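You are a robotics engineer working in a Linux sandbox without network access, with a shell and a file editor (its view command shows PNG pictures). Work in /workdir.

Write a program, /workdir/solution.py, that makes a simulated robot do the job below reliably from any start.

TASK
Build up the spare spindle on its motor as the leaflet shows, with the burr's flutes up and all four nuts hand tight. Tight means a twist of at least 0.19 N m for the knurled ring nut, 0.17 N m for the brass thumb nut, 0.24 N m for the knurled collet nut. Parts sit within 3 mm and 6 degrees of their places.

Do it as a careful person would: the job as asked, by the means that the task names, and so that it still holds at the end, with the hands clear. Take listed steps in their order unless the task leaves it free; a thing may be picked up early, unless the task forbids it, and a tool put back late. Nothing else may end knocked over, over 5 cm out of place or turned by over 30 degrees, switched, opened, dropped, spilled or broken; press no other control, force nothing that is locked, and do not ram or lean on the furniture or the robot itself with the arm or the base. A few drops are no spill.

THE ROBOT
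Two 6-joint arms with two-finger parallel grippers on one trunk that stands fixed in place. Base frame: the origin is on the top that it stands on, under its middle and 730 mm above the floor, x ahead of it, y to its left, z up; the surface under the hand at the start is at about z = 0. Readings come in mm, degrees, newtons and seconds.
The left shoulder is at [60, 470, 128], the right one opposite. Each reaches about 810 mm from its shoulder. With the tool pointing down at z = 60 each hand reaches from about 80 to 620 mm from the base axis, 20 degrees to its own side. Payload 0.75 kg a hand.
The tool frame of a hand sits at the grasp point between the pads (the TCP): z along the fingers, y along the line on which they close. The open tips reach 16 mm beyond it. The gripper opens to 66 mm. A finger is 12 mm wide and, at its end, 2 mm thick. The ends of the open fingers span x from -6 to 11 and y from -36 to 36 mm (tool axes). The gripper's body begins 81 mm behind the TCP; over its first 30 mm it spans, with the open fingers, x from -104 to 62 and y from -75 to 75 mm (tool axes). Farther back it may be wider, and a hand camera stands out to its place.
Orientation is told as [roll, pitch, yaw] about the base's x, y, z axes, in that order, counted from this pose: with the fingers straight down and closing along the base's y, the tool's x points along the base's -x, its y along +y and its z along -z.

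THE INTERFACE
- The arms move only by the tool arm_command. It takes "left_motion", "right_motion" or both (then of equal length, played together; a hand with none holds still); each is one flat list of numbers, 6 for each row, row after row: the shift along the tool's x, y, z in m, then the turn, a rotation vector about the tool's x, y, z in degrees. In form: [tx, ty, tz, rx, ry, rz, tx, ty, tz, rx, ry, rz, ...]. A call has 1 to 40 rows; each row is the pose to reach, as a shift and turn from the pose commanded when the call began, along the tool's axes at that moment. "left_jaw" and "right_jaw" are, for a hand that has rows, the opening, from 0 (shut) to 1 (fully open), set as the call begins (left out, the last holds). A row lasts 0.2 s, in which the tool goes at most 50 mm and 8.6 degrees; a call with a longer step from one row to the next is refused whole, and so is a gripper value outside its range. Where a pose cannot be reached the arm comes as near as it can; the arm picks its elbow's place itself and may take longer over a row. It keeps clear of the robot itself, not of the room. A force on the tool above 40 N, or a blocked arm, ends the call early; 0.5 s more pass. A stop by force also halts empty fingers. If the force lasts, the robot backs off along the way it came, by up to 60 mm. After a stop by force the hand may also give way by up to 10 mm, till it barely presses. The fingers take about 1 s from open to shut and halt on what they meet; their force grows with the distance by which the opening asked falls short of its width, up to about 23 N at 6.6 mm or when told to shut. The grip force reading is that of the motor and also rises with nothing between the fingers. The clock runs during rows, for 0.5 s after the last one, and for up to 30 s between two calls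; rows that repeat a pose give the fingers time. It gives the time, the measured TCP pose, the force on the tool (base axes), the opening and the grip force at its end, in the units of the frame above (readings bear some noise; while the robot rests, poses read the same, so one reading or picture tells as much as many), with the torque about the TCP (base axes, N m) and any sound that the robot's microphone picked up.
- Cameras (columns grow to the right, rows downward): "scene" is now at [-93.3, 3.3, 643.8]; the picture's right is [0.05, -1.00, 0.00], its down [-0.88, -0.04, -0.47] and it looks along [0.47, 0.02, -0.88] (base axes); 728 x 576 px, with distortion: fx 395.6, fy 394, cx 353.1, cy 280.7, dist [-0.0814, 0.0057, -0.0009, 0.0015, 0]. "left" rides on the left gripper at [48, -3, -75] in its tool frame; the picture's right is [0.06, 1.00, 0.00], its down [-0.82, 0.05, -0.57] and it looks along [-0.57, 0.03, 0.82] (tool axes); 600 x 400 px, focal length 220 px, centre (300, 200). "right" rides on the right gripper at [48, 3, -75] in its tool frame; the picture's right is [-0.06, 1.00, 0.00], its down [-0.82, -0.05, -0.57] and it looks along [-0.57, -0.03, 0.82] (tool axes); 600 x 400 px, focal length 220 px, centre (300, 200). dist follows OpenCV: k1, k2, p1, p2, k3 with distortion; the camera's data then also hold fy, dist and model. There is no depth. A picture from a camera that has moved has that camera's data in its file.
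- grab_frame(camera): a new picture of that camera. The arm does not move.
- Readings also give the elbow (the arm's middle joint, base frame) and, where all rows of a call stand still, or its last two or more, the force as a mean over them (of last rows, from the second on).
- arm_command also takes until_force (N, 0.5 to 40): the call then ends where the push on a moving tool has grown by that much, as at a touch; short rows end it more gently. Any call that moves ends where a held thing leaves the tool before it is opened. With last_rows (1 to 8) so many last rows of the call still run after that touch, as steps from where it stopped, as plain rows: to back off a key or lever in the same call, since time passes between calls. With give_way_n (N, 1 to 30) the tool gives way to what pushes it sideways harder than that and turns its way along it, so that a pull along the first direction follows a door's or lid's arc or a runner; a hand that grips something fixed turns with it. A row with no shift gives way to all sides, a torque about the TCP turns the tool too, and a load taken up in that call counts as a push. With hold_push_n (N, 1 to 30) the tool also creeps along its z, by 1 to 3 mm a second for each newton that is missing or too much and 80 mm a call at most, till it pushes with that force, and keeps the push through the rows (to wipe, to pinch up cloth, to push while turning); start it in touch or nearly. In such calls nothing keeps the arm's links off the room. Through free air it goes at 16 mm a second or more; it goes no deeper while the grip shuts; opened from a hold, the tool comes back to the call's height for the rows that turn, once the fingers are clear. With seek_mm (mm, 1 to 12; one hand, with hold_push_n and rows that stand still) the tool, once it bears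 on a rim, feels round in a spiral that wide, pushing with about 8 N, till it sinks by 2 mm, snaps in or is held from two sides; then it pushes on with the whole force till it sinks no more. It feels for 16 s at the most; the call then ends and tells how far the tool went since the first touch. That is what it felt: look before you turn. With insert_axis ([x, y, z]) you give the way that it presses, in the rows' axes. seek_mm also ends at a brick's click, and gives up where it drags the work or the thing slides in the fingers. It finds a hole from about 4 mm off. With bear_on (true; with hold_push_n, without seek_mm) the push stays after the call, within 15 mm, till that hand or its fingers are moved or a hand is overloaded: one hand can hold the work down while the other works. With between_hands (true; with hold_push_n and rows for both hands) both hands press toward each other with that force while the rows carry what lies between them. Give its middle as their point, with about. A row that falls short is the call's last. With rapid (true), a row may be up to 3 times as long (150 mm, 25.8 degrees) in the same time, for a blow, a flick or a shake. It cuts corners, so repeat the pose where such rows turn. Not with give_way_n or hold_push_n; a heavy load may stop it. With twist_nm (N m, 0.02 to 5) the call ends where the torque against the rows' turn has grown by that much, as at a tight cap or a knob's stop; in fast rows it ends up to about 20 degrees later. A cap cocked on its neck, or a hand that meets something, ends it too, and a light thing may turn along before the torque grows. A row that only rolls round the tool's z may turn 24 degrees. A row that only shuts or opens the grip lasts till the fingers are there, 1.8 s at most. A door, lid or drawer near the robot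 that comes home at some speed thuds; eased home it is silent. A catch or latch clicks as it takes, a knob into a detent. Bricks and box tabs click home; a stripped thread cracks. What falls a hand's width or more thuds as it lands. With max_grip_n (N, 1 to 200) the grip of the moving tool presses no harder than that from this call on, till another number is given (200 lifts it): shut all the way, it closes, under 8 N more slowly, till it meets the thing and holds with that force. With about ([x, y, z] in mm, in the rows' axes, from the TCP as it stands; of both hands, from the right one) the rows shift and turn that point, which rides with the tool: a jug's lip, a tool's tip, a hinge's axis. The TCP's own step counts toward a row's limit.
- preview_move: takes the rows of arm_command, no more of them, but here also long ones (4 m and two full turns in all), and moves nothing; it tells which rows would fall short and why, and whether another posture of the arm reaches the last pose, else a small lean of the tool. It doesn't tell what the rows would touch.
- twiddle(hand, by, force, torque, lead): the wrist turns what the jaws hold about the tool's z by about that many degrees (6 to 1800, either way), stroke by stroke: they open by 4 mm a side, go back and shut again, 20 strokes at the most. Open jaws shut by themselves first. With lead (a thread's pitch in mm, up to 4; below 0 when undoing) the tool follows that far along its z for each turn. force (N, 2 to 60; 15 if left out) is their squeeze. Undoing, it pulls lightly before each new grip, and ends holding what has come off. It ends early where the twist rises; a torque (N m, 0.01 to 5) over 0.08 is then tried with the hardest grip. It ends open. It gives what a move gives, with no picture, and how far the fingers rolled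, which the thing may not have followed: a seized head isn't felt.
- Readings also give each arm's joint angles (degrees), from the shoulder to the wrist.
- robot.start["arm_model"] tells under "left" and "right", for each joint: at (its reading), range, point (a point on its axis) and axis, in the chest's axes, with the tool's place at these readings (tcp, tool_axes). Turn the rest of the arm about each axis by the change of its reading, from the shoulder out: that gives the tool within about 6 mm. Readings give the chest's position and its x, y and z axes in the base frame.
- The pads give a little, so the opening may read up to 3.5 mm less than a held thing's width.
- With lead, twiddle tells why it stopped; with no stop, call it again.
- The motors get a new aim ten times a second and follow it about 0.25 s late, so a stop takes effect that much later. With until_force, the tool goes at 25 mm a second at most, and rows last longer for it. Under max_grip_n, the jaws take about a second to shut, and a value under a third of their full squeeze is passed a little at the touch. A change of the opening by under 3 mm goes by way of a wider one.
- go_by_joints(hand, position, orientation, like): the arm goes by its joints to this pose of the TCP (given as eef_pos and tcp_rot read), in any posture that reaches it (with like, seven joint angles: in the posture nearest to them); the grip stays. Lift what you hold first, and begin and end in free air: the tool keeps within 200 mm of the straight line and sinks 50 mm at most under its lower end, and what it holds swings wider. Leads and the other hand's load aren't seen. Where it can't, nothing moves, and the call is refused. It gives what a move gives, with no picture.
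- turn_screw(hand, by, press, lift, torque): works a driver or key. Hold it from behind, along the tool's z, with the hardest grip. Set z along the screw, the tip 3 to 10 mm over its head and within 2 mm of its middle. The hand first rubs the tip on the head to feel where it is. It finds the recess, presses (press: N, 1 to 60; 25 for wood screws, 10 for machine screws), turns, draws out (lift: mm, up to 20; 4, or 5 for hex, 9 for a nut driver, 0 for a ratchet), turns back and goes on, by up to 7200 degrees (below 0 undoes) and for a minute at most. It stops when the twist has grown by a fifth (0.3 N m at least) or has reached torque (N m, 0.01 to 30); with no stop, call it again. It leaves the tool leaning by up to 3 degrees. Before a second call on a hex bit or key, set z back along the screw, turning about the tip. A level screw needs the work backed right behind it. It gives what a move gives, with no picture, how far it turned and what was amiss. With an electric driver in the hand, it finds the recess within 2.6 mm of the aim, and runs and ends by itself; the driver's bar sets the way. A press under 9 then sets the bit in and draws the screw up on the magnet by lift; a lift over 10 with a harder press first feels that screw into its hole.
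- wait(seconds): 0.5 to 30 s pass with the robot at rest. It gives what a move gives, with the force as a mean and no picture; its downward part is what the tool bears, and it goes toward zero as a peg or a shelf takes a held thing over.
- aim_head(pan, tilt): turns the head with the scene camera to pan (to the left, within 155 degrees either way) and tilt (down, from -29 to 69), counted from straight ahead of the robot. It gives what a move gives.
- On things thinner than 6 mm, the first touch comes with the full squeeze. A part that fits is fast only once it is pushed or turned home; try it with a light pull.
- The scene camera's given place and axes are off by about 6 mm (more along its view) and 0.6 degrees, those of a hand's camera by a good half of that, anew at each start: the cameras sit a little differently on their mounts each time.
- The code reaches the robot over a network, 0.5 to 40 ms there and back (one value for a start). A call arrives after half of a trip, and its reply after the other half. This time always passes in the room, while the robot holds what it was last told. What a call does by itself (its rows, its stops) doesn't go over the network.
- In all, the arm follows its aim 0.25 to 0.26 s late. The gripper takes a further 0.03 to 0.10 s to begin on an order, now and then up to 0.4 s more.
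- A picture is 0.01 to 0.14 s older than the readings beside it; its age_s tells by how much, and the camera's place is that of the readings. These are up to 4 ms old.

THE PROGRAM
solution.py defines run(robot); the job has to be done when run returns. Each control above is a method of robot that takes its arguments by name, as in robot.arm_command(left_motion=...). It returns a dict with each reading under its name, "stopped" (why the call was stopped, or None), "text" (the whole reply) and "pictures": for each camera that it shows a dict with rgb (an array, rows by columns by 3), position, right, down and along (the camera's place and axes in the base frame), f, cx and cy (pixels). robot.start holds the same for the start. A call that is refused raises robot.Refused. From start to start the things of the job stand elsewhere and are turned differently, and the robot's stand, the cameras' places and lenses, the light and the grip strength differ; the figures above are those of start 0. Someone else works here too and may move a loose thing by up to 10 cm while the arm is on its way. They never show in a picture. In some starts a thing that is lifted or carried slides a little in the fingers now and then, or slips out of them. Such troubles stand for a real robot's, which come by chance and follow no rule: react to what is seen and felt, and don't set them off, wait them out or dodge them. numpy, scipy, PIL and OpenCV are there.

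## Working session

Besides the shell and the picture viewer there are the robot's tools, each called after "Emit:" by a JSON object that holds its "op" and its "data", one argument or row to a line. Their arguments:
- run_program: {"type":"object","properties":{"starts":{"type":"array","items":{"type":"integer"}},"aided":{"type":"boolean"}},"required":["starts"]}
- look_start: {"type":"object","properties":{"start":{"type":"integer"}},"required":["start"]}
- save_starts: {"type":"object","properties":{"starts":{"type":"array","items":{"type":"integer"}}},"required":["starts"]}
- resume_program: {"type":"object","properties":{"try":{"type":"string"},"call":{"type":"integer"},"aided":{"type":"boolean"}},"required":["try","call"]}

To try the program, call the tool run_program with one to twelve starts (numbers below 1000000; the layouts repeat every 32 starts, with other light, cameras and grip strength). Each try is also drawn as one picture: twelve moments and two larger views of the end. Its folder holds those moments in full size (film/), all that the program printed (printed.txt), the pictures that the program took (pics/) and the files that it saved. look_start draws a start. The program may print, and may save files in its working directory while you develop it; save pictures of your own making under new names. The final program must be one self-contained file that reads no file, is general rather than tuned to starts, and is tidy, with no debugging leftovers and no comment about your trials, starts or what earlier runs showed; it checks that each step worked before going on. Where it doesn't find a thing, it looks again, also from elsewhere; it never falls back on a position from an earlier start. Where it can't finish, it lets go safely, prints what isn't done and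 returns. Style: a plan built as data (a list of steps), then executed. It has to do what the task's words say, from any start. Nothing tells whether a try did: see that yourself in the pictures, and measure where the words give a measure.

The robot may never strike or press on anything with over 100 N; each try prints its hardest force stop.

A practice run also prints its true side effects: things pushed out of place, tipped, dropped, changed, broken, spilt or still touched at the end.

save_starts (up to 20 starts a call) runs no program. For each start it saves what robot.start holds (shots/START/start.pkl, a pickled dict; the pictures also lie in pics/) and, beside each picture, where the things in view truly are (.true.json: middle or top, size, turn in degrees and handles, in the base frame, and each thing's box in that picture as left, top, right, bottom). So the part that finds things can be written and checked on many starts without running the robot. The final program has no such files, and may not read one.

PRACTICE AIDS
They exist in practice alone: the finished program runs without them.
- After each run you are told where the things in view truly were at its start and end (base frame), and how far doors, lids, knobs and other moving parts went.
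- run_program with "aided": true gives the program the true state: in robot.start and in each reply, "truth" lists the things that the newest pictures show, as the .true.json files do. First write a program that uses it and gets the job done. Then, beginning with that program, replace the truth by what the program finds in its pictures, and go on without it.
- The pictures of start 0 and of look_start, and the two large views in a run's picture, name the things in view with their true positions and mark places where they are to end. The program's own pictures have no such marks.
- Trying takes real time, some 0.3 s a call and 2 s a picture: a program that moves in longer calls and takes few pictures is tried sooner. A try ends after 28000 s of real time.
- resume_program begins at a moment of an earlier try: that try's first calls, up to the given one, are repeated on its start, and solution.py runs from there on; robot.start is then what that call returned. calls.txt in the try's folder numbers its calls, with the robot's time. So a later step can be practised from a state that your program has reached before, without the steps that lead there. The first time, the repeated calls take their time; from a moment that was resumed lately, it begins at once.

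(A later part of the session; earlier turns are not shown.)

```bash
cd /workdir; cat dev/j_work.py
```

```text
from i_bench import *

# ---------------------------------------------------------------- handling parts

STROKE = 130.0            # the wrist rolls so far to either side when it turns a nut
PADS = shift(0, 0, TIP - 4)
MOUTH = 3.6               # a slim part that stalls less than this below a ledge may hang on its chamfer
DRAG = 0.1                # a nut that takes more twist than this, in N m, has met something
SPARE_TWIST = 0.015       # a nut has to bear so much more than counts as tight
MORE_TWIST = 0.07         # and it is given so much more, if the pads hold


@dataclass
class Thread:
    pitch: float
    home: float               # the height of the nut's foot when it is tight
    twist: float              # the least that counts as tight, in N m
    clear: float              # by which the fingertips stay above the nut's foot
    slack: float              # by which that may be missed
    at_once: bool = False     # the nut is held from above and turned before it is let go


@dataclass
class Step:
    kind: Kind
    place: Place
    thread: Thread = None
    snug: bool = False        # the nut is only run down and eased again, so that it doesn't tilt what it holds

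    @property
    def leans(self):
        return {0: 0.0} if self.thread and self.thread.at_once else EASY_LEANS

    def is_seated(self, part):
        if part is None or part.tilt > 6:
            return False
        x, y, z = carry(inv(self.place.pose()), part.T[:3, 3])
        return math.hypot(x, y) < 4 and (self.thread.home - self.place.seat if self.thread else 0) - 6 < z < 2.3


def fit_held(view, tool, load, covers, ledges=()):
    """The pose of a held part, which may have slid or turned between the pads, and the share of its edges found.

    If it stands on one of the ledges, that tells its distance better than the picture does.
    """
    body, into = Body(load.shape, tool @ load.T), inv(load.T) @ PADS
    slides, options = np.array([(x, 0, z) for x in range(-4, 5) for z in range(-8, 9)], float), []
    for pivot, spin in itertools.product(range(-32, 33, 4), (0,) if load.kind.round else range(-10, 11, 5)):
        held = Body(load.shape, tool @ PADS @ pose(ry(pivot)) @ inv(into) @ pose(rz(spin)))
        steps = slides @ (inv(tool) @ held.T)[:3, :3]
        scores = evidence(held, [view], covers, np.c_[steps, 0 * steps])
        scores = scores - abs(scores.max()) * (0.02 * norm(slides, axis=1) + 0.01 * abs(pivot) + 0.005 * abs(spin))
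        options.append((scores.max(), held.T @ shift(*steps[scores.argmax()])))
    fits = []
    for start, favour in ((body.T, 0.05), (max(options, key=lambda option: option[0])[1], 0.0)):
        x, _, z, _, pivot, _ = np.abs(between(PADS, inv(tool) @ start @ into))
        in_pads = spread_of(0.5 + x / 2, 0.3, 0.7 + z / 2, 0.8, 1.5 + pivot, 1)
        spread = spread_about(in_pads, into) + spread_of(0, 0, 0, 0, 0, 4)
        found = fit(body, [view], spread, covers, (3, 3, 2, 1.5, 1.5), start, 2)
        fits.append((found.share + favour - 0.006 * pivot, found, spread))
    log('   fits', *[(between(PADS, inv(tool) @ f.T @ into).round(1).tolist(), round(f.share, 2)) for _, f, _ in fits], round(view.share, 2))  # dev
    _, found, spread = max(fits, key=lambda entry: entry[0])
    T = found.T
    for ledge in ledges:
        if abs(T[2, 3] - ledge) < 6:
            doubt, rate = np.linalg.inv(0.3 * found.sharpness + np.linalg.inv(4 * spread)), np.r_[T[2, :3], 0, 0, 0]
            T = nudged(T, doubt @ rate * (ledge - 0.3 - T[2, 3]) / (rate @ doubt @ rate + 0.6 ** 2))
    return T, found.share


def seen_in_place(view, step, covers, least):
    """The part as a picture shows it at its place, on its seat or caught above it; None if it isn't there."""
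    place, options = step.place, []
    seats = np.linspace(step.thread.home if step.thread else place.seat, place.seat, 3 if step.thread else 1)
    for z in np.r_[seats, np.arange(place.seat + 4, place.top + 5, 6)]:
        spread = spread_of(0.75, 0.75, 1.25, 2, 2, 1.5) * (1 if z in seats else 6)
        found = fit(Body(step.kind.shape, place.pose(0, z)), [view], spread, covers, (4, 3, 2, 1.5, 1.5), spacing=2)
        options.append((found.share * (found.count > 15) + 0.1 * (z in seats), found.T))
    share, T = max(options, key=lambda option: option[0])
    log('  sits', round(options[0][0], 2), round(share, 2), T[:3, 3], round(angle(T[:3, 2], UP), 1))  # dev
    keep(view, 'after', bodies=[(step.kind.name, T)])  # dev
    return Part(step.kind, T, flat=False) if share > least else None


class Fitter(Bench):
    """Takes the parts and fits them."""

    def carry_out(self, step):
        """Does one step, over again where something goes amiss, until the part is known to be in its place."""
        step, tried, troubles = replace(step, place=replace(step.place, base=self.motor)), [], []
        log('==', step.kind.name, self.now())  # dev
        begun = next((part for part in self.built()[1:] if part.kind is step.kind and step.is_seated(part)), None)
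        if begun:
            begun.fitted = False
        while len(troubles) < 10:
            try:
                offered = begun or any(grip.place is step.place for grip in tried)
                part = offered and (self.look_again(step) if troubles else begun) or self.put_on(step, tried)
                if step.thread:
                    part = self.do_up(step, part)
                part.T, part.fitted = step.place.pose(0, step.thread and step.thread.home), True
                return
            except (Trouble, self.robot.Refused) as trouble:
                log('  TROUBLE', trouble, self.now())  # dev
                troubles.append(trouble)
                self.recover()
                if sum(isinstance(other, Hopeless) for other in troubles) > 1:
                    break
        raise Trouble(f"the {step.kind.name} could not be fitted ({troubles[-1]})")

    def put_on(self, step, tried):
        """Seats a part, by way of the bench where it first has to be taken another way round."""
        self.settle_motor()
        for _ in range(6):
            part, shunned = self.fetchable(step.kind, step.place.at), [grip.take for grip in tried]
            grip = plan_grip(part, step.place, step.leans, self.arms.values(), self.bodies(part), shunned)
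            if grip is None:
                part, grip = self.make_room(part, shunned)
            log('  grip', part.kind.name, grip.arm.hand, round(grip.cost, 1), 'lean', round(angle(grip.hold[:3, 2], -UP)), grip.hold[:3, 3], 'to', np.round(grip.place.at), round(grip.place.stance[2, 2]), grip.arm.joints(grip.take).round(), grip.arm.joints(grip.place.pose(grip.spin) @ inv(grip.hold)).round())  # dev
            tried.append(grip)
            self.take(part, grip)
            part = self.lower(grip.arm, grip.place, grip.spin)
            if grip.place is not step.place:
                self.let_go(grip.arm, part)
                continue
            if not (step.thread and step.thread.at_once and step.is_seated(part)):
                self.let_go(grip.arm, part)
                part = self.confirm(grip.arm, step, part)
            part.T = step.place.pose()
            return part
        raise Trouble(f"the {step.kind.name} cannot be taken the right way round")

    def make_room(self, part, shunned):
        """The nearest loose neighbour of a part that cannot be taken, and a grip that brings it to a free spot."""
        for other in sorted(self.loose(), key=lambda other: norm(other.middle - part.middle)):
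            if other is not part and norm(other.middle - part.middle) < 130 and (other := self.inspect(other)):
                bodies, leans = self.bodies(other), ALL_LEANS | WIDE_LEANS
                if grip := choose_grip(other, self.parking(other.kind, bodies), self.arms.values(), bodies, leans, shunned):
                    return other, grip
        raise Hopeless(f"there is no way to take the {part.kind.name}")

    def parking(self, kind, bodies):
        places = standing_places(kind, self.arms.values(), bodies)
        for side in lying_places(kind, self.arms.values(), bodies) if kind is not SHIELD else ():
            side.cost = -3 if kind is BURR else 3
            places.append(side)
        return places

    # -- checking

    def confirm(self, arm, step, part):
        """Looks whether a part that has just been let go sits in its place; gives it as it is seen."""
        seen = seen_in_place(self.look(arm, at_motor=True), step, self.built(), 0.53)
        log('      ', true(self, part.kind, part.middle), self.now())  # dev
        self.forget(part)
        if seen is None:
            raise Lost(f"the {part.kind.name} is not on the motor")
        self.parts.append(seen)
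        if not step.is_seated(seen):
            raise Trouble(f"the {part.kind.name} does not sit right")
        return seen

    def look_again(self, step):
        """After a mishap: the part, if it sits in its place all the same."""
        there = Part(step.kind, step.place.pose())
        for arm in sorted(self.arms.values(), key=lambda arm: norm(there.middle - arm.foot[:3, 3])):
            noted = [part for part in self.loose(step.kind) if norm((part.middle - there.middle)[:2]) < 15]
            for view in self.look_at(arm, there.middle, heading(there.middle - arm.foot[:3, 3]), 30, 160, but=noted):
                seen = seen_in_place(view, step, self.built(), 0.55 if noted else 0.73)
                log('      ', true(self, there.kind, there.middle), self.now())  # dev
                self.parts = [part for part in self.parts if part not in noted] + [seen] * (seen is not None)
                return seen if step.is_seated(seen) else None
        return None

    # -- after a mishap

    def recover(self):
        """Brings the hands back to a known state: empty, open and in free air."""
        for arm in self.arms.values():
            with contextlib.suppress(Trouble):
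                if arm.load and arm.gap < arm.load.kind.width - 6:
                    arm.load = None
                if arm.load:
                    self.put_aside(arm)
                elif arm.jaw < JAW:
                    self.withdraw(arm)

    def put_aside(self, arm):
        kind = arm.load.kind
        self.lift(arm)
        way = best_put(arm, kind, arm.load.T, self.parking(kind, self.bodies()), Obstacles(self.bodies()))
        self.let_go(arm, self.lower(arm, *way[1:]) if way else Part(kind, arm.tool @ arm.load.T))

    def stand_clear(self):
        with contextlib.suppress(Trouble, self.robot.Refused):
            self.recover()
            self.rest()

    # -- taking

    def take(self, part, grip):
        arm, kind = grip.arm, part.kind
        self.go(arm, arm.joints(grip.take @ shift(z=-BACK_OFF)))
        view = self.look(arm)
        seen = refined(Part(kind, part.T, part.flat), [view], self.built(), 1.2, 2.0)
        log('  close', round(view.share, 2), between(part.T, seen.T), round(seen.share, 2), true(self, kind, part.middle))  # dev
        keep(view, 'close', bodies=[(kind.name, seen.T)])  # dev
        if seen.share < (0.38 if kind.width > 10 else 0.3):
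            self.forget(part)
            raise Lost(f"the {kind.name} is not where it was")
        turned = swing(part.T[:3, 2], seen.T[:3, 2]) if kind.round else seen.T[:3, :3] @ part.T[:3, :3].T
        take = shift(*seen.middle) @ pose(turned) @ shift(*-part.middle) @ grip.take
        part.T = seen.T
        if arm.glide(take @ shift(z=-9), jaw=grip.opening) or arm.glide(take, 4):
            raise Trouble(f"the hand met something on its way to the {kind.name}")
        arm.settle(take, 0.9, 2)
        log('  at', between(take, arm.tool), arm.force)  # dev
        arm.set_jaw(0, 2)
        log('  shut', arm.gap, between(take, arm.tool))  # dev
        if not arm.grips(kind):
            arm.set_jaw(grip.opening, 2)
            raise Trouble(f"the {kind.name} is not between the fingers")
        self.forget(part)
        arm.load = Part(kind, inv(arm.tool) @ take @ grip.hold)
        arm.load.T[1, 3] = grip.hold[1, 3]
        self.lift(arm)

    def lift(self, arm):
        """Draws the held part straight up, off the bench or off the motor."""
        foot = (arm.tool @ arm.load.T)[:3, 3]
        top = max(carry(body.T, body.shape.high)[2] for body in self.built())
        rise = top + 8 - foot[2] if norm(foot[:2] - self.motor.T[:2, 3]) < 8 else 0 if foot[2] > SHAFT_TOP else LIFT
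        while rise > 0 and joint_room(arm.rough_joints(shift(z=rise) @ arm.tool)) < 0:
            rise -= 3
        if rise > 0:
            arm.glide(shift(z=rise) @ arm.tool, 7)

    # -- putting

    def measure_held(self, arm, ledges=()):
        """Finds anew how the hand holds its part."""
        load = arm.load
        view = self.look(arm, between_fingers=load.kind.round)
        tool = view.camera @ inv(arm.mount)
        T, share = fit_held(view, tool, load, self.built(), ledges)
        log('   held foot', T[:3, 3], 'mid', carry(T, load.shape.middle), round(angle(T[:3, 2], UP), 1), true(self, load.kind, T[:3, 3]))  # dev
        keep(view, 'hand', bodies=[(load.kind.name, T)], prior=load.T, tool=tool)  # dev
        if share < 0.25 and not arm.grips(load.kind):
            arm.load = None
            raise Lost(f"the {load.kind.name} is not in the fingers")
        load.T = inv(tool) @ T

    def lower(self, arm, place, spin):
        """Brings the held part over a place and down to its seat, or as far as it goes; tells where it is."""
        load, planned = arm.load, arm.load.T
        self.go(arm, arm.joints(place.pose(spin, place.top + 18) @ inv(load.T)))
        self.measure_held(arm)
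        if norm(between(planned, load.T)) > 6:
            way = best_put(arm, load.kind, load.T, [place], Obstacles(self.bodies()))
            if way is None and place.ledges:
                raise Trouble(f"the {load.kind.name} has slid in the fingers")
            if way and abs(wrap(way[2] - spin)) > 12:
                spin = way[2]
            self.go(arm, arm.joints(place.pose(spin, place.top + 18) @ inv(load.T)))
            self.measure_held(arm)
        arm.glide(place.pose(spin, place.top + 11) @ inv(load.T), 5)
        slim = load.kind.width < 25
        for attempt in itertools.count():
            z = self.feel_down(arm, place, spin)
            doubtful = slim and attempt < 2 and any(ledge - z < MOUTH for ledge in place.ledges)
            if z < place.seat - 3 and place.ledges:
                self.measure_held(arm)
                x, y, z = (arm.tool @ load.T - place.pose(spin, 0))[:3, 3]
                if z < place.seat - 3.5 or math.hypot(x, y) > 3.5:
                    raise Trouble(f"the {load.kind.name} has missed its place")
            if z < place.seat + 2.2 and not doubtful:
                break
            if z < min(place.ledges, default=np.inf) - 6 and (slim or z < place.seat + 9 or attempt > 1):
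                break
            if attempt > 3 and z < place.top - 6:
                break
            if attempt > 3:
                raise Trouble(f"the {load.kind.name} does not go into its place")
            self.measure_held(arm, [ledge for ledge in place.ledges if slim and z > ledge - 1.3])
            z = (arm.tool @ load.T)[2, 3]
            if z < place.seat + 1.5 and not doubtful:
                break
            arm.glide(place.pose(spin, z + 4) @ inv(load.T), 3, free=False)
            arm.steer(carry(load.T, (0, 0, place.guide)), carry(place.pose(spin), (0, 0, place.guide))[:2])
            log('   peck', round((arm.tool @ load.T)[2, 3], 1))  # dev
        return Part(load.kind, arm.tool @ load.T)

    @staticmethod
    def feel_down(arm, place, spin):
        """Sinks the held part, in short steps wherever it may catch, till it bears on something; tells at what height."""
        guide, xy = carry(arm.load.T, (0, 0, place.guide)), carry(place.pose(spin), (0, 0, place.guide))[:2]
        z, stalls = (arm.tool @ arm.load.T)[2, 3], 0.0
        for _ in range(120):
            ledge = max([ledge for ledge in place.ledges if ledge < z + 4] + [place.seat])
            if z > ledge + 14 and not stalls:
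                arm.glide(place.pose(spin, ledge + 9) @ inv(arm.load.T), 5, free=False, until_force=8)
            else:
                depth = np.clip(z - place.seat + 1, 1.6, 2.5) + 1.5 * math.ceil(stalls)
                arm.glide(shift(z=-depth) @ arm.steered(guide, xy), free=z > place.top + 5)
            before, z = z, (arm.tool @ arm.load.T)[2, 3]
            log('   down', round(before - z, 1), carry(arm.tool, guide)[:2] - xy, round(z, 1), arm.force, round(angle((arm.tool @ arm.load.T)[:3, 2], UP), 1))  # dev
            stalls = stalls + (1 if arm.presses else 0.4) if before - z < 0.5 else 0
            in_mouth = any(0.9 < ledge - z < MOUTH for ledge in place.ledges) and arm.load.kind.width < 10
            if stalls > (0.9 if z < place.seat + 1.5 else 3.9 if in_mouth else 1.9) or z < place.seat - 4:
                break
        return z

    def let_go(self, arm, part):
        arm.load = None
        self.parts.append(part)
        arm.set_jaw(opening_for(part.kind), 2)
        self.withdraw(arm)

    def withdraw(self, arm):
        """Backs the empty hand away and opens it."""
        if arm.jaw == 0:
            arm.set_jaw(arm.gap + 8, 2)
        arm.glide(way_out(arm, arm.tool, 2 * round(arm.gap / 2), self.bodies()), 7, free=False)
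        arm.set_jaw(JAW, 2)

    # -- nuts

    def do_up(self, step, nut):
        """Turns a seated nut down till it is tight, or snug; gives it as it then sits."""
        if arm := next((arm for arm in self.arms.values() if arm.load), None):
            arm.load = None
            self.parts.append(nut)
        else:
            arm = self.reach_for_nut(step, nut)
        done = self.screw(arm, step, nut)
        counted_home = nut.T[2, 3] < step.thread.home + 1.8
        if done and step.snug:
            self.stroke(arm, step, nut, -STROKE)
        arm.set_jaw(nut.kind.width + 7)
        arm.roll(-arm.q[5])
        self.withdraw(arm)
        if counted_home:
            self.look(arm, at_motor=True)
        else:
            nut = self.confirm(arm, step, nut)
        log('      ', true(self, nut.kind, nut.middle), self.now())  # dev
        if not done or nut.T[2, 3] > step.thread.home + 2.5:
            raise Trouble(f"the {nut.kind.name} does not get tight")
        return nut

    def reach_for_nut(self, step, nut):
        """Brings the open hand that reaches best round a nut, pointing straight down."""
        def round_it(arm):
            at = step.place.pose(0, nut.T[2, 3] + step.thread.clear + TIP)[:3, 3]
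            return facing(heading(at - arm.foot[:3, 3]), 0, at)

        self.settle_motor()
        arm = min(self.arms.values(), key=lambda arm: strain(arm, round_it(arm)))
        self.go(arm, arm.joints(way_out(arm, round_it(arm), nut.kind.width + 12, self.bodies())))
        self.look(arm)
        arm.set_jaw(nut.kind.width + 12)
        if arm.glide(round_it(arm), 6):
            raise Trouble(f"the hand met something on its way to the {nut.kind.name}")
        return arm

    def screw(self, arm, step, nut):
        """Runs a nut down with the hand that stands round it, and tightens it; tells whether it bore the twist."""
        thread, eased = step.thread, 0
        if arm.jaw == 0 and angle(arm.tool[:3, 2], -UP) < 3:
            self.turn_nut(arm, step, nut, STROKE - arm.q[5], twist_nm=DRAG)
        for _ in range(round(180 * (step.place.seat - thread.home) / thread.pitch / STROKE) + 8):
            if self.stroke(arm, step, nut, 2 * STROKE, twist_nm=DRAG) is None:
                continue
            if not self.bears(arm, step, nut, 1.5 * DRAG if step.snug else thread.twist + SPARE_TWIST, 8):
                continue
            if nut.T[2, 3] > thread.home + 3 and eased < 1:
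                eased += 1
                self.stroke(arm, step, nut, -2 * STROKE)
                continue
            if step.snug:
                return True
            self.bears(arm, step, nut, thread.twist + MORE_TWIST, 3, 20)
            if self.bears(arm, step, nut, thread.twist + SPARE_TWIST, 4):
                return True
        return False

    def bears(self, arm, step, nut, twist, strokes, degrees=32):
        """Turns a nut on slowly, in short strokes, till it bears this twist almost at once; tells whether it did."""
        for k in range(strokes):
            bound_after = self.stroke(arm, step, nut, degrees, pace=4, twist_nm=twist)
            if bound_after is None and arm.twist < 0.7 * DRAG:
                break
            if bound_after is not None and bound_after < 12 + 3 * k:
                return True
        return False

    def stroke(self, arm, step, nut, degrees, **options):
        """Grips a nut anew, with the tool on its axis and the wrist rolled back as far as needed, and turns it."""
        arm.set_jaw(nut.kind.width + 7)
        back = np.clip(arm.q[5], max(-STROKE, -STROKE - degrees), min(STROKE, STROKE - degrees)) - arm.q[5]
        if abs(back) > 2:
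            arm.roll(back)
        arm.hover(step.place.pose(0, nut.T[2, 3] + step.thread.clear)[:3, 3], step.thread.slack)
        arm.set_jaw(0)
        if not arm.grips(nut.kind):
            self.forget(nut)
            raise Lost(f"the {nut.kind.name} is not between the fingers")
        return self.turn_nut(arm, step, nut, degrees, **options)

    @staticmethod
    def turn_nut(arm, step, nut, degrees, **options):
        """Turns the nut in the jaws, on or off; tells after how many degrees it bound, if it did."""
        began, thread = arm.q[5], step.thread
        stopped = arm.roll(degrees, **options)
        turned = arm.q[5] - began
        nut.T = step.place.pose(0, np.clip(nut.T[2, 3] - thread.pitch * turned / 360, thread.home, step.place.seat))
        log('  W', options.get('twist_nm', 0), 'STOP' if stopped else 'ran', round(turned), round(nut.T[2, 3], 1), (carry(arm.tool, (0, 0, TIP)) - nut.T[:3, 3]).round(1), arm.gap, arm.twist)  # dev
        return turned if stopped else None
```

```bash
cd /workdir; cat dev/k_main.py; cat dev/f_plan.py
```

```text
from j_work import *

# ---------------------------------------------------------------- the job

ON_SHAFT = (SHAFT_TOP, SHAFT_STEP)
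EITHER_END = range(0, 360, 180)
THUMB_THREAD = Thread(pitch=1.0, home=180, twist=0.17, clear=6.5, slack=2.8, at_once=True)

PLAN = [
    Step(DOWEL, Place(DOWEL_HOLES[0], 82, (FLANGE,))),
    Step(DOWEL, Place(DOWEL_HOLES[1], 82, (FLANGE,))),
    Step(SHIELD, Place((0, 0), FLANGE, (SHAFT_TOP, STUD_TOP, SHAFT_STEP, 112), turns=EITHER_END)),
    Step(BEARING, Place((0, 0), 116, ON_SHAFT)),
    Step(SPACER, Place((0, 0), 128, ON_SHAFT)),
    Step(BEARING, Place((0, 0), 144, ON_SHAFT)),
    Step(RING_NUT, Place((0, 0), 161, ON_SHAFT), Thread(pitch=1.5, home=156, twist=0.19, clear=4.5, slack=2.2)),
    Step(HOUSING, Place((0, 0), 104, (SHAFT_TOP, 156, 148, 128, 116), guide=30, turns=EITHER_END)),
    Step(THUMB_NUT, Place(STUDS[0], 186, (STUD_TOP,)), THUMB_THREAD, snug=True),
    Step(THUMB_NUT, Place(STUDS[1], 186, (STUD_TOP,)), THUMB_THREAD),
    Step(THUMB_NUT, Place(STUDS[0], 186, (STUD_TOP,)), THUMB_THREAD),
    Step(DUST_RING, Place((0, 0), 180, (SHAFT_TOP,))),
    Step(COLLET, Place((0, 0), 201.8, (SHAFT_TOP,))),
    Step(BURR, Place((0, 0), 200.8, (228.5,))),
    Step(COLLET_NUT, Place((0, 0), 212.5, (263, 243, SHAFT_TOP), guide=20),
         Thread(pitch=1.5, home=207.7, twist=0.24, clear=7, slack=3.5)),
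]


def run(robot):
    fitter, to_do = None, list(PLAN)
    try:
        fitter = Fitter(robot)
        fitter.take_stock()
        while to_do:
            fitter.carry_out(to_do[0])
            del to_do[0]
    except Exception as trouble:
        log(__import__('traceback').format_exc())  # dev
        print(f"Stopped: {trouble}.")
    if fitter:
        fitter.stand_clear()
    if to_do:
        print("Not done: " + ", ".join(dict.fromkeys(step.kind.name for step in to_do)) + ".")
    else:
        print("The spindle is built up.")
from e_parts import *

# ---------------------------------------------------------------- moving among things


def facing(azimuth, lean, at=(0, 0, 0)):
    """A tool pose whose camera looks along the azimuth, its fingers leaning that way from straight down."""
    return pose(rz(azimuth) @ ry(-lean) @ DOWN, at)


BALLS = np.r_[[30] * 3, 38, [32] * 5, 42, 45]


def arm_room(arm, q, obstacles):
    """The room round the upper arm and the forearm, which are covered with balls."""
    waist, lift, bend = (q + arm.errors[JOINTS])[:3]
    ahead = level(waist)
    upper, offset, fore = (ahead * math.sin(a) + UP * math.cos(a) for a in np.radians([lift, lift + 90, lift + bend]))
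    balls = np.r_[np.outer((0.6, 0.8, 1), UPPER_ARM * upper),
                  UPPER_ARM * upper + ELBOW_OFFSET * offset + np.outer(np.arange(8) / 7, FOREARM * fore)]
    return (obstacles.distance(carry(arm.foot, balls)) - BALLS).min()


def clearance(arm, q, obstacles, within=30.0):
    """The room round an arm in a posture, with what it holds."""
    T = arm.tool_at(q)
    rooms = [obstacles.room(cloud, T, within) for cloud in hand_clouds(2 * round(arm.gap / 2))]
    if arm.load:
        rooms.append(obstacles.room(arm.load.shape.cloud, T @ arm.load.T, within))
    return min(*rooms, arm_room(arm, q, obstacles) + 15)


def postures(stations, spacing=36.0):
    """Postures from station to station, about `spacing` mm of the hand's way apart."""
    path = []
    for a, b in itertools.pairwise(stations):
        A, B = (link_poses(np.eye(4), q)[-1] for q in (a, b))
        way = max(norm(A[:3, 3] - B[:3, 3]), 5.0 * np.abs(b - a).max(), 5.0 * norm(between(A, B)[3:]))
        count = max(1, math.ceil(way / spacing))
        path += [a + (b - a) * (k + 1) / count for k in range(count)]
    return path


def raised(arm, q, height):
    """The posture with the tool lifted to a height, drawn in and tipped forward as far as that needs."""
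    T = arm.tool_at(q)
    if T[2, 3] >= height:
        return q
    inward = -level(heading(T[:3, 3] - arm.foot[:3, 3]))
    for back, tip in sorted(itertools.product((0, 30, 70, 120, 180), (0, 15, 30, 50)), key=lambda v: v[0] + 3 * v[1]):
        R = turn(np.cross(UP, inward) * tip) @ T[:3, :3]
        up = arm.joints(pose(R, np.r_[T[:2, 3], height] + back * inward), 1)
        if joint_room(up) > 0 and np.abs(up - q).max() < 110:
            return up
    return q


def explore(start, goal, is_free):
    """Stations between two postures, from a tree of free moves grown out of each; None if the trees do not meet."""
    random, trees = np.random.default_rng(0), ([[start]], [[goal]])
    for attempt in range(600):
        growing, other = trees[::1 - 2 * (attempt % 2)]
        branch = growing[random.integers(len(growing))]
        q = branch[-1] + random.normal(size=6) * 0.05 ** random.random() * (25, 20, 20, 35, 30, 50)
        if joint_room(q) > 0 and is_free([branch[-1], q]):
            growing.append(branch + [q])
            nearest = min(other, key=lambda branch: norm((branch[-1] - q) * (3, 3, 2, 1, 1, 0.5)))
            if is_free([q, nearest[-1]]):
                stations = (growing[-1] + nearest[::-1])[::1 - 2 * (attempt % 2)]
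                for k in range(len(stations) - 2, 0, -1):
                    if is_free([stations[k - 1], stations[k + 1]]):
                        del stations[k]
                return stations
    return None


def route(arm, goal, bodies, margin=22.0):
    """A path of postures to the goal that keeps off the bodies."""
    start, obstacles = arm.q, Obstacles(bodies)
    ends = [(arm.tool_at(q)[:3, 3], clearance(arm, q, obstacles, margin)) for q in (start, goal)]

    def lack(stations, enough, growth=0.25):
        """The worst share of the room wanted that is lacking on the way; it is not followed up beyond `enough`."""
        worst = 0.0
        for q in postures(stations, 18):
            at = arm.tool_at(q)[:3, 3]
            need = min([margin] + [room - 1.0 + growth * norm(at - end) for end, room in ends])
            worst = max(worst, (need - clearance(arm, q, obstacles, margin)) / max(need, 1.0))
            if worst >= enough:
                break
        return worst

    ways = [[start, goal]]
    for height in (130, 190, 250, 310, 370, 430):
        up, down = raised(arm, start, height), raised(arm, goal, height)
        rest = raised(arm, np.array([(start[0] + goal[0]) / 2, -20, 110, 0, 90, (start[5] + goal[5]) / 2]), height)
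        ways += [[start, up, goal], [start, down, goal], [start, up, down, goal], [start, up, rest, down, goal]]
    ways = [[q for k, q in enumerate(way) if k == 0 or q is not way[k - 1]] for way in ways]
    best, least = None, 0.6
    for way in sorted({np.array(way).tobytes(): way for way in ways}.values(), key=lambda way: len(postures(way))):
        if least > 0 and (worst := lack(way, least)) < least:
            best, least = way, worst
    if least > 0.35:
        best = explore(start, goal, lambda way: lack(way, 0.3) < 0.3) or best
    best = best or explore(start, goal, lambda way: lack(way, 0.4, 0.06) < 0.4)
    if best is None:
        raise Trouble(f"no free way for the {arm.hand} arm")
    *path, a, b = [start] + postures(best)
    return (path + [a])[1:] + [a + (b - a) * share for share in (0.6, 0.9, 1.0)]


def hand_room(arm, T, gaps, obstacles):
    """The room round the fingertips, and that round the rest of the hand and the arm."""
    tips, rest = (obstacles.room(cloud, T, 10) for cloud in hand_clouds(*gaps))
    return tips, min(rest, arm_room(arm, arm.rough_joints(T), obstacles) - 5)


def way_out(arm, T, gap, bodies):
    """A pose to which the open hand can back straight away from T, with room there to open it fully; else T itself."""
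    obstacles, best = Obstacles(bodies), (-4.0, T)
    needs = np.minimum(hand_room(arm, T, (gap,), obstacles), 3) - 0.5
    options = itertools.product((50, 75, 35), (0, 20, -20, 45, -45, 70, -70, 90), (0, 15, 30, -15, -30))
    for length, slant, lean in sorted(options, key=lambda v: abs(v[0] - 55) + abs(v[1]) + max(1.5 * v[2], -4 * v[2])):
        move = np.r_[ry(-slant) @ (0, 0, -length), 0, -lean, 0]
        poses = [nudged(T, move * share) for share in (0.08, 0.16, 0.3, 0.45, 0.6, 0.8, 1.0)]
        if min(joint_room(arm.joints(P, 1)) for P in poses[4::2]) > 0:
            merit = min(min(hand_room(arm, poses[-1], (JAW,), obstacles)) / 8 - 1,
                        min((hand_room(arm, P, (gap,), obstacles) - needs).min() for P in poses))
            if merit >= 0:
                return poses[-1]
            best = max(best, (merit, poses[-1]), key=lambda entry: entry[0])
    return best[1]


def viewpoint(arm, target, bodies, azimuth, lean, distance, margin=30.0):
    """A posture, near the wish, from which the hand's camera has the target in plain view."""
    ray, obstacles = np.array([-0.33, 0.0, 0.944]), Obstacles(bodies)
    swerves, tips = (0, 20, -20, 40, -40, 70, -70, 100, -100), (0, 12, -12, 25, -25, 40, -40, 55)
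    options = itertools.product(swerves, tips, (0, 35, 80, 130))
    for swerve, tip, back in sorted(options, key=lambda v: abs(v[0]) + 1.5 * abs(v[1]) + 0.6 * v[2]):
        T = facing(azimuth + swerve, lean + tip, target) @ pose(p=-arm.lens[:3, 3] - ray * (distance + back))
        q = arm.joints(T, 1)
        if joint_room(q) > 3 and clearance(arm, q, obstacles, margin) >= margin - 0.01:
            eye = carry(T, arm.lens[:3, 3])
            if not any(body.hides(np.array([target + 22 * unit(eye - target)]), eye)[0] for body in bodies):
                return arm.joints(T)
    return None
```

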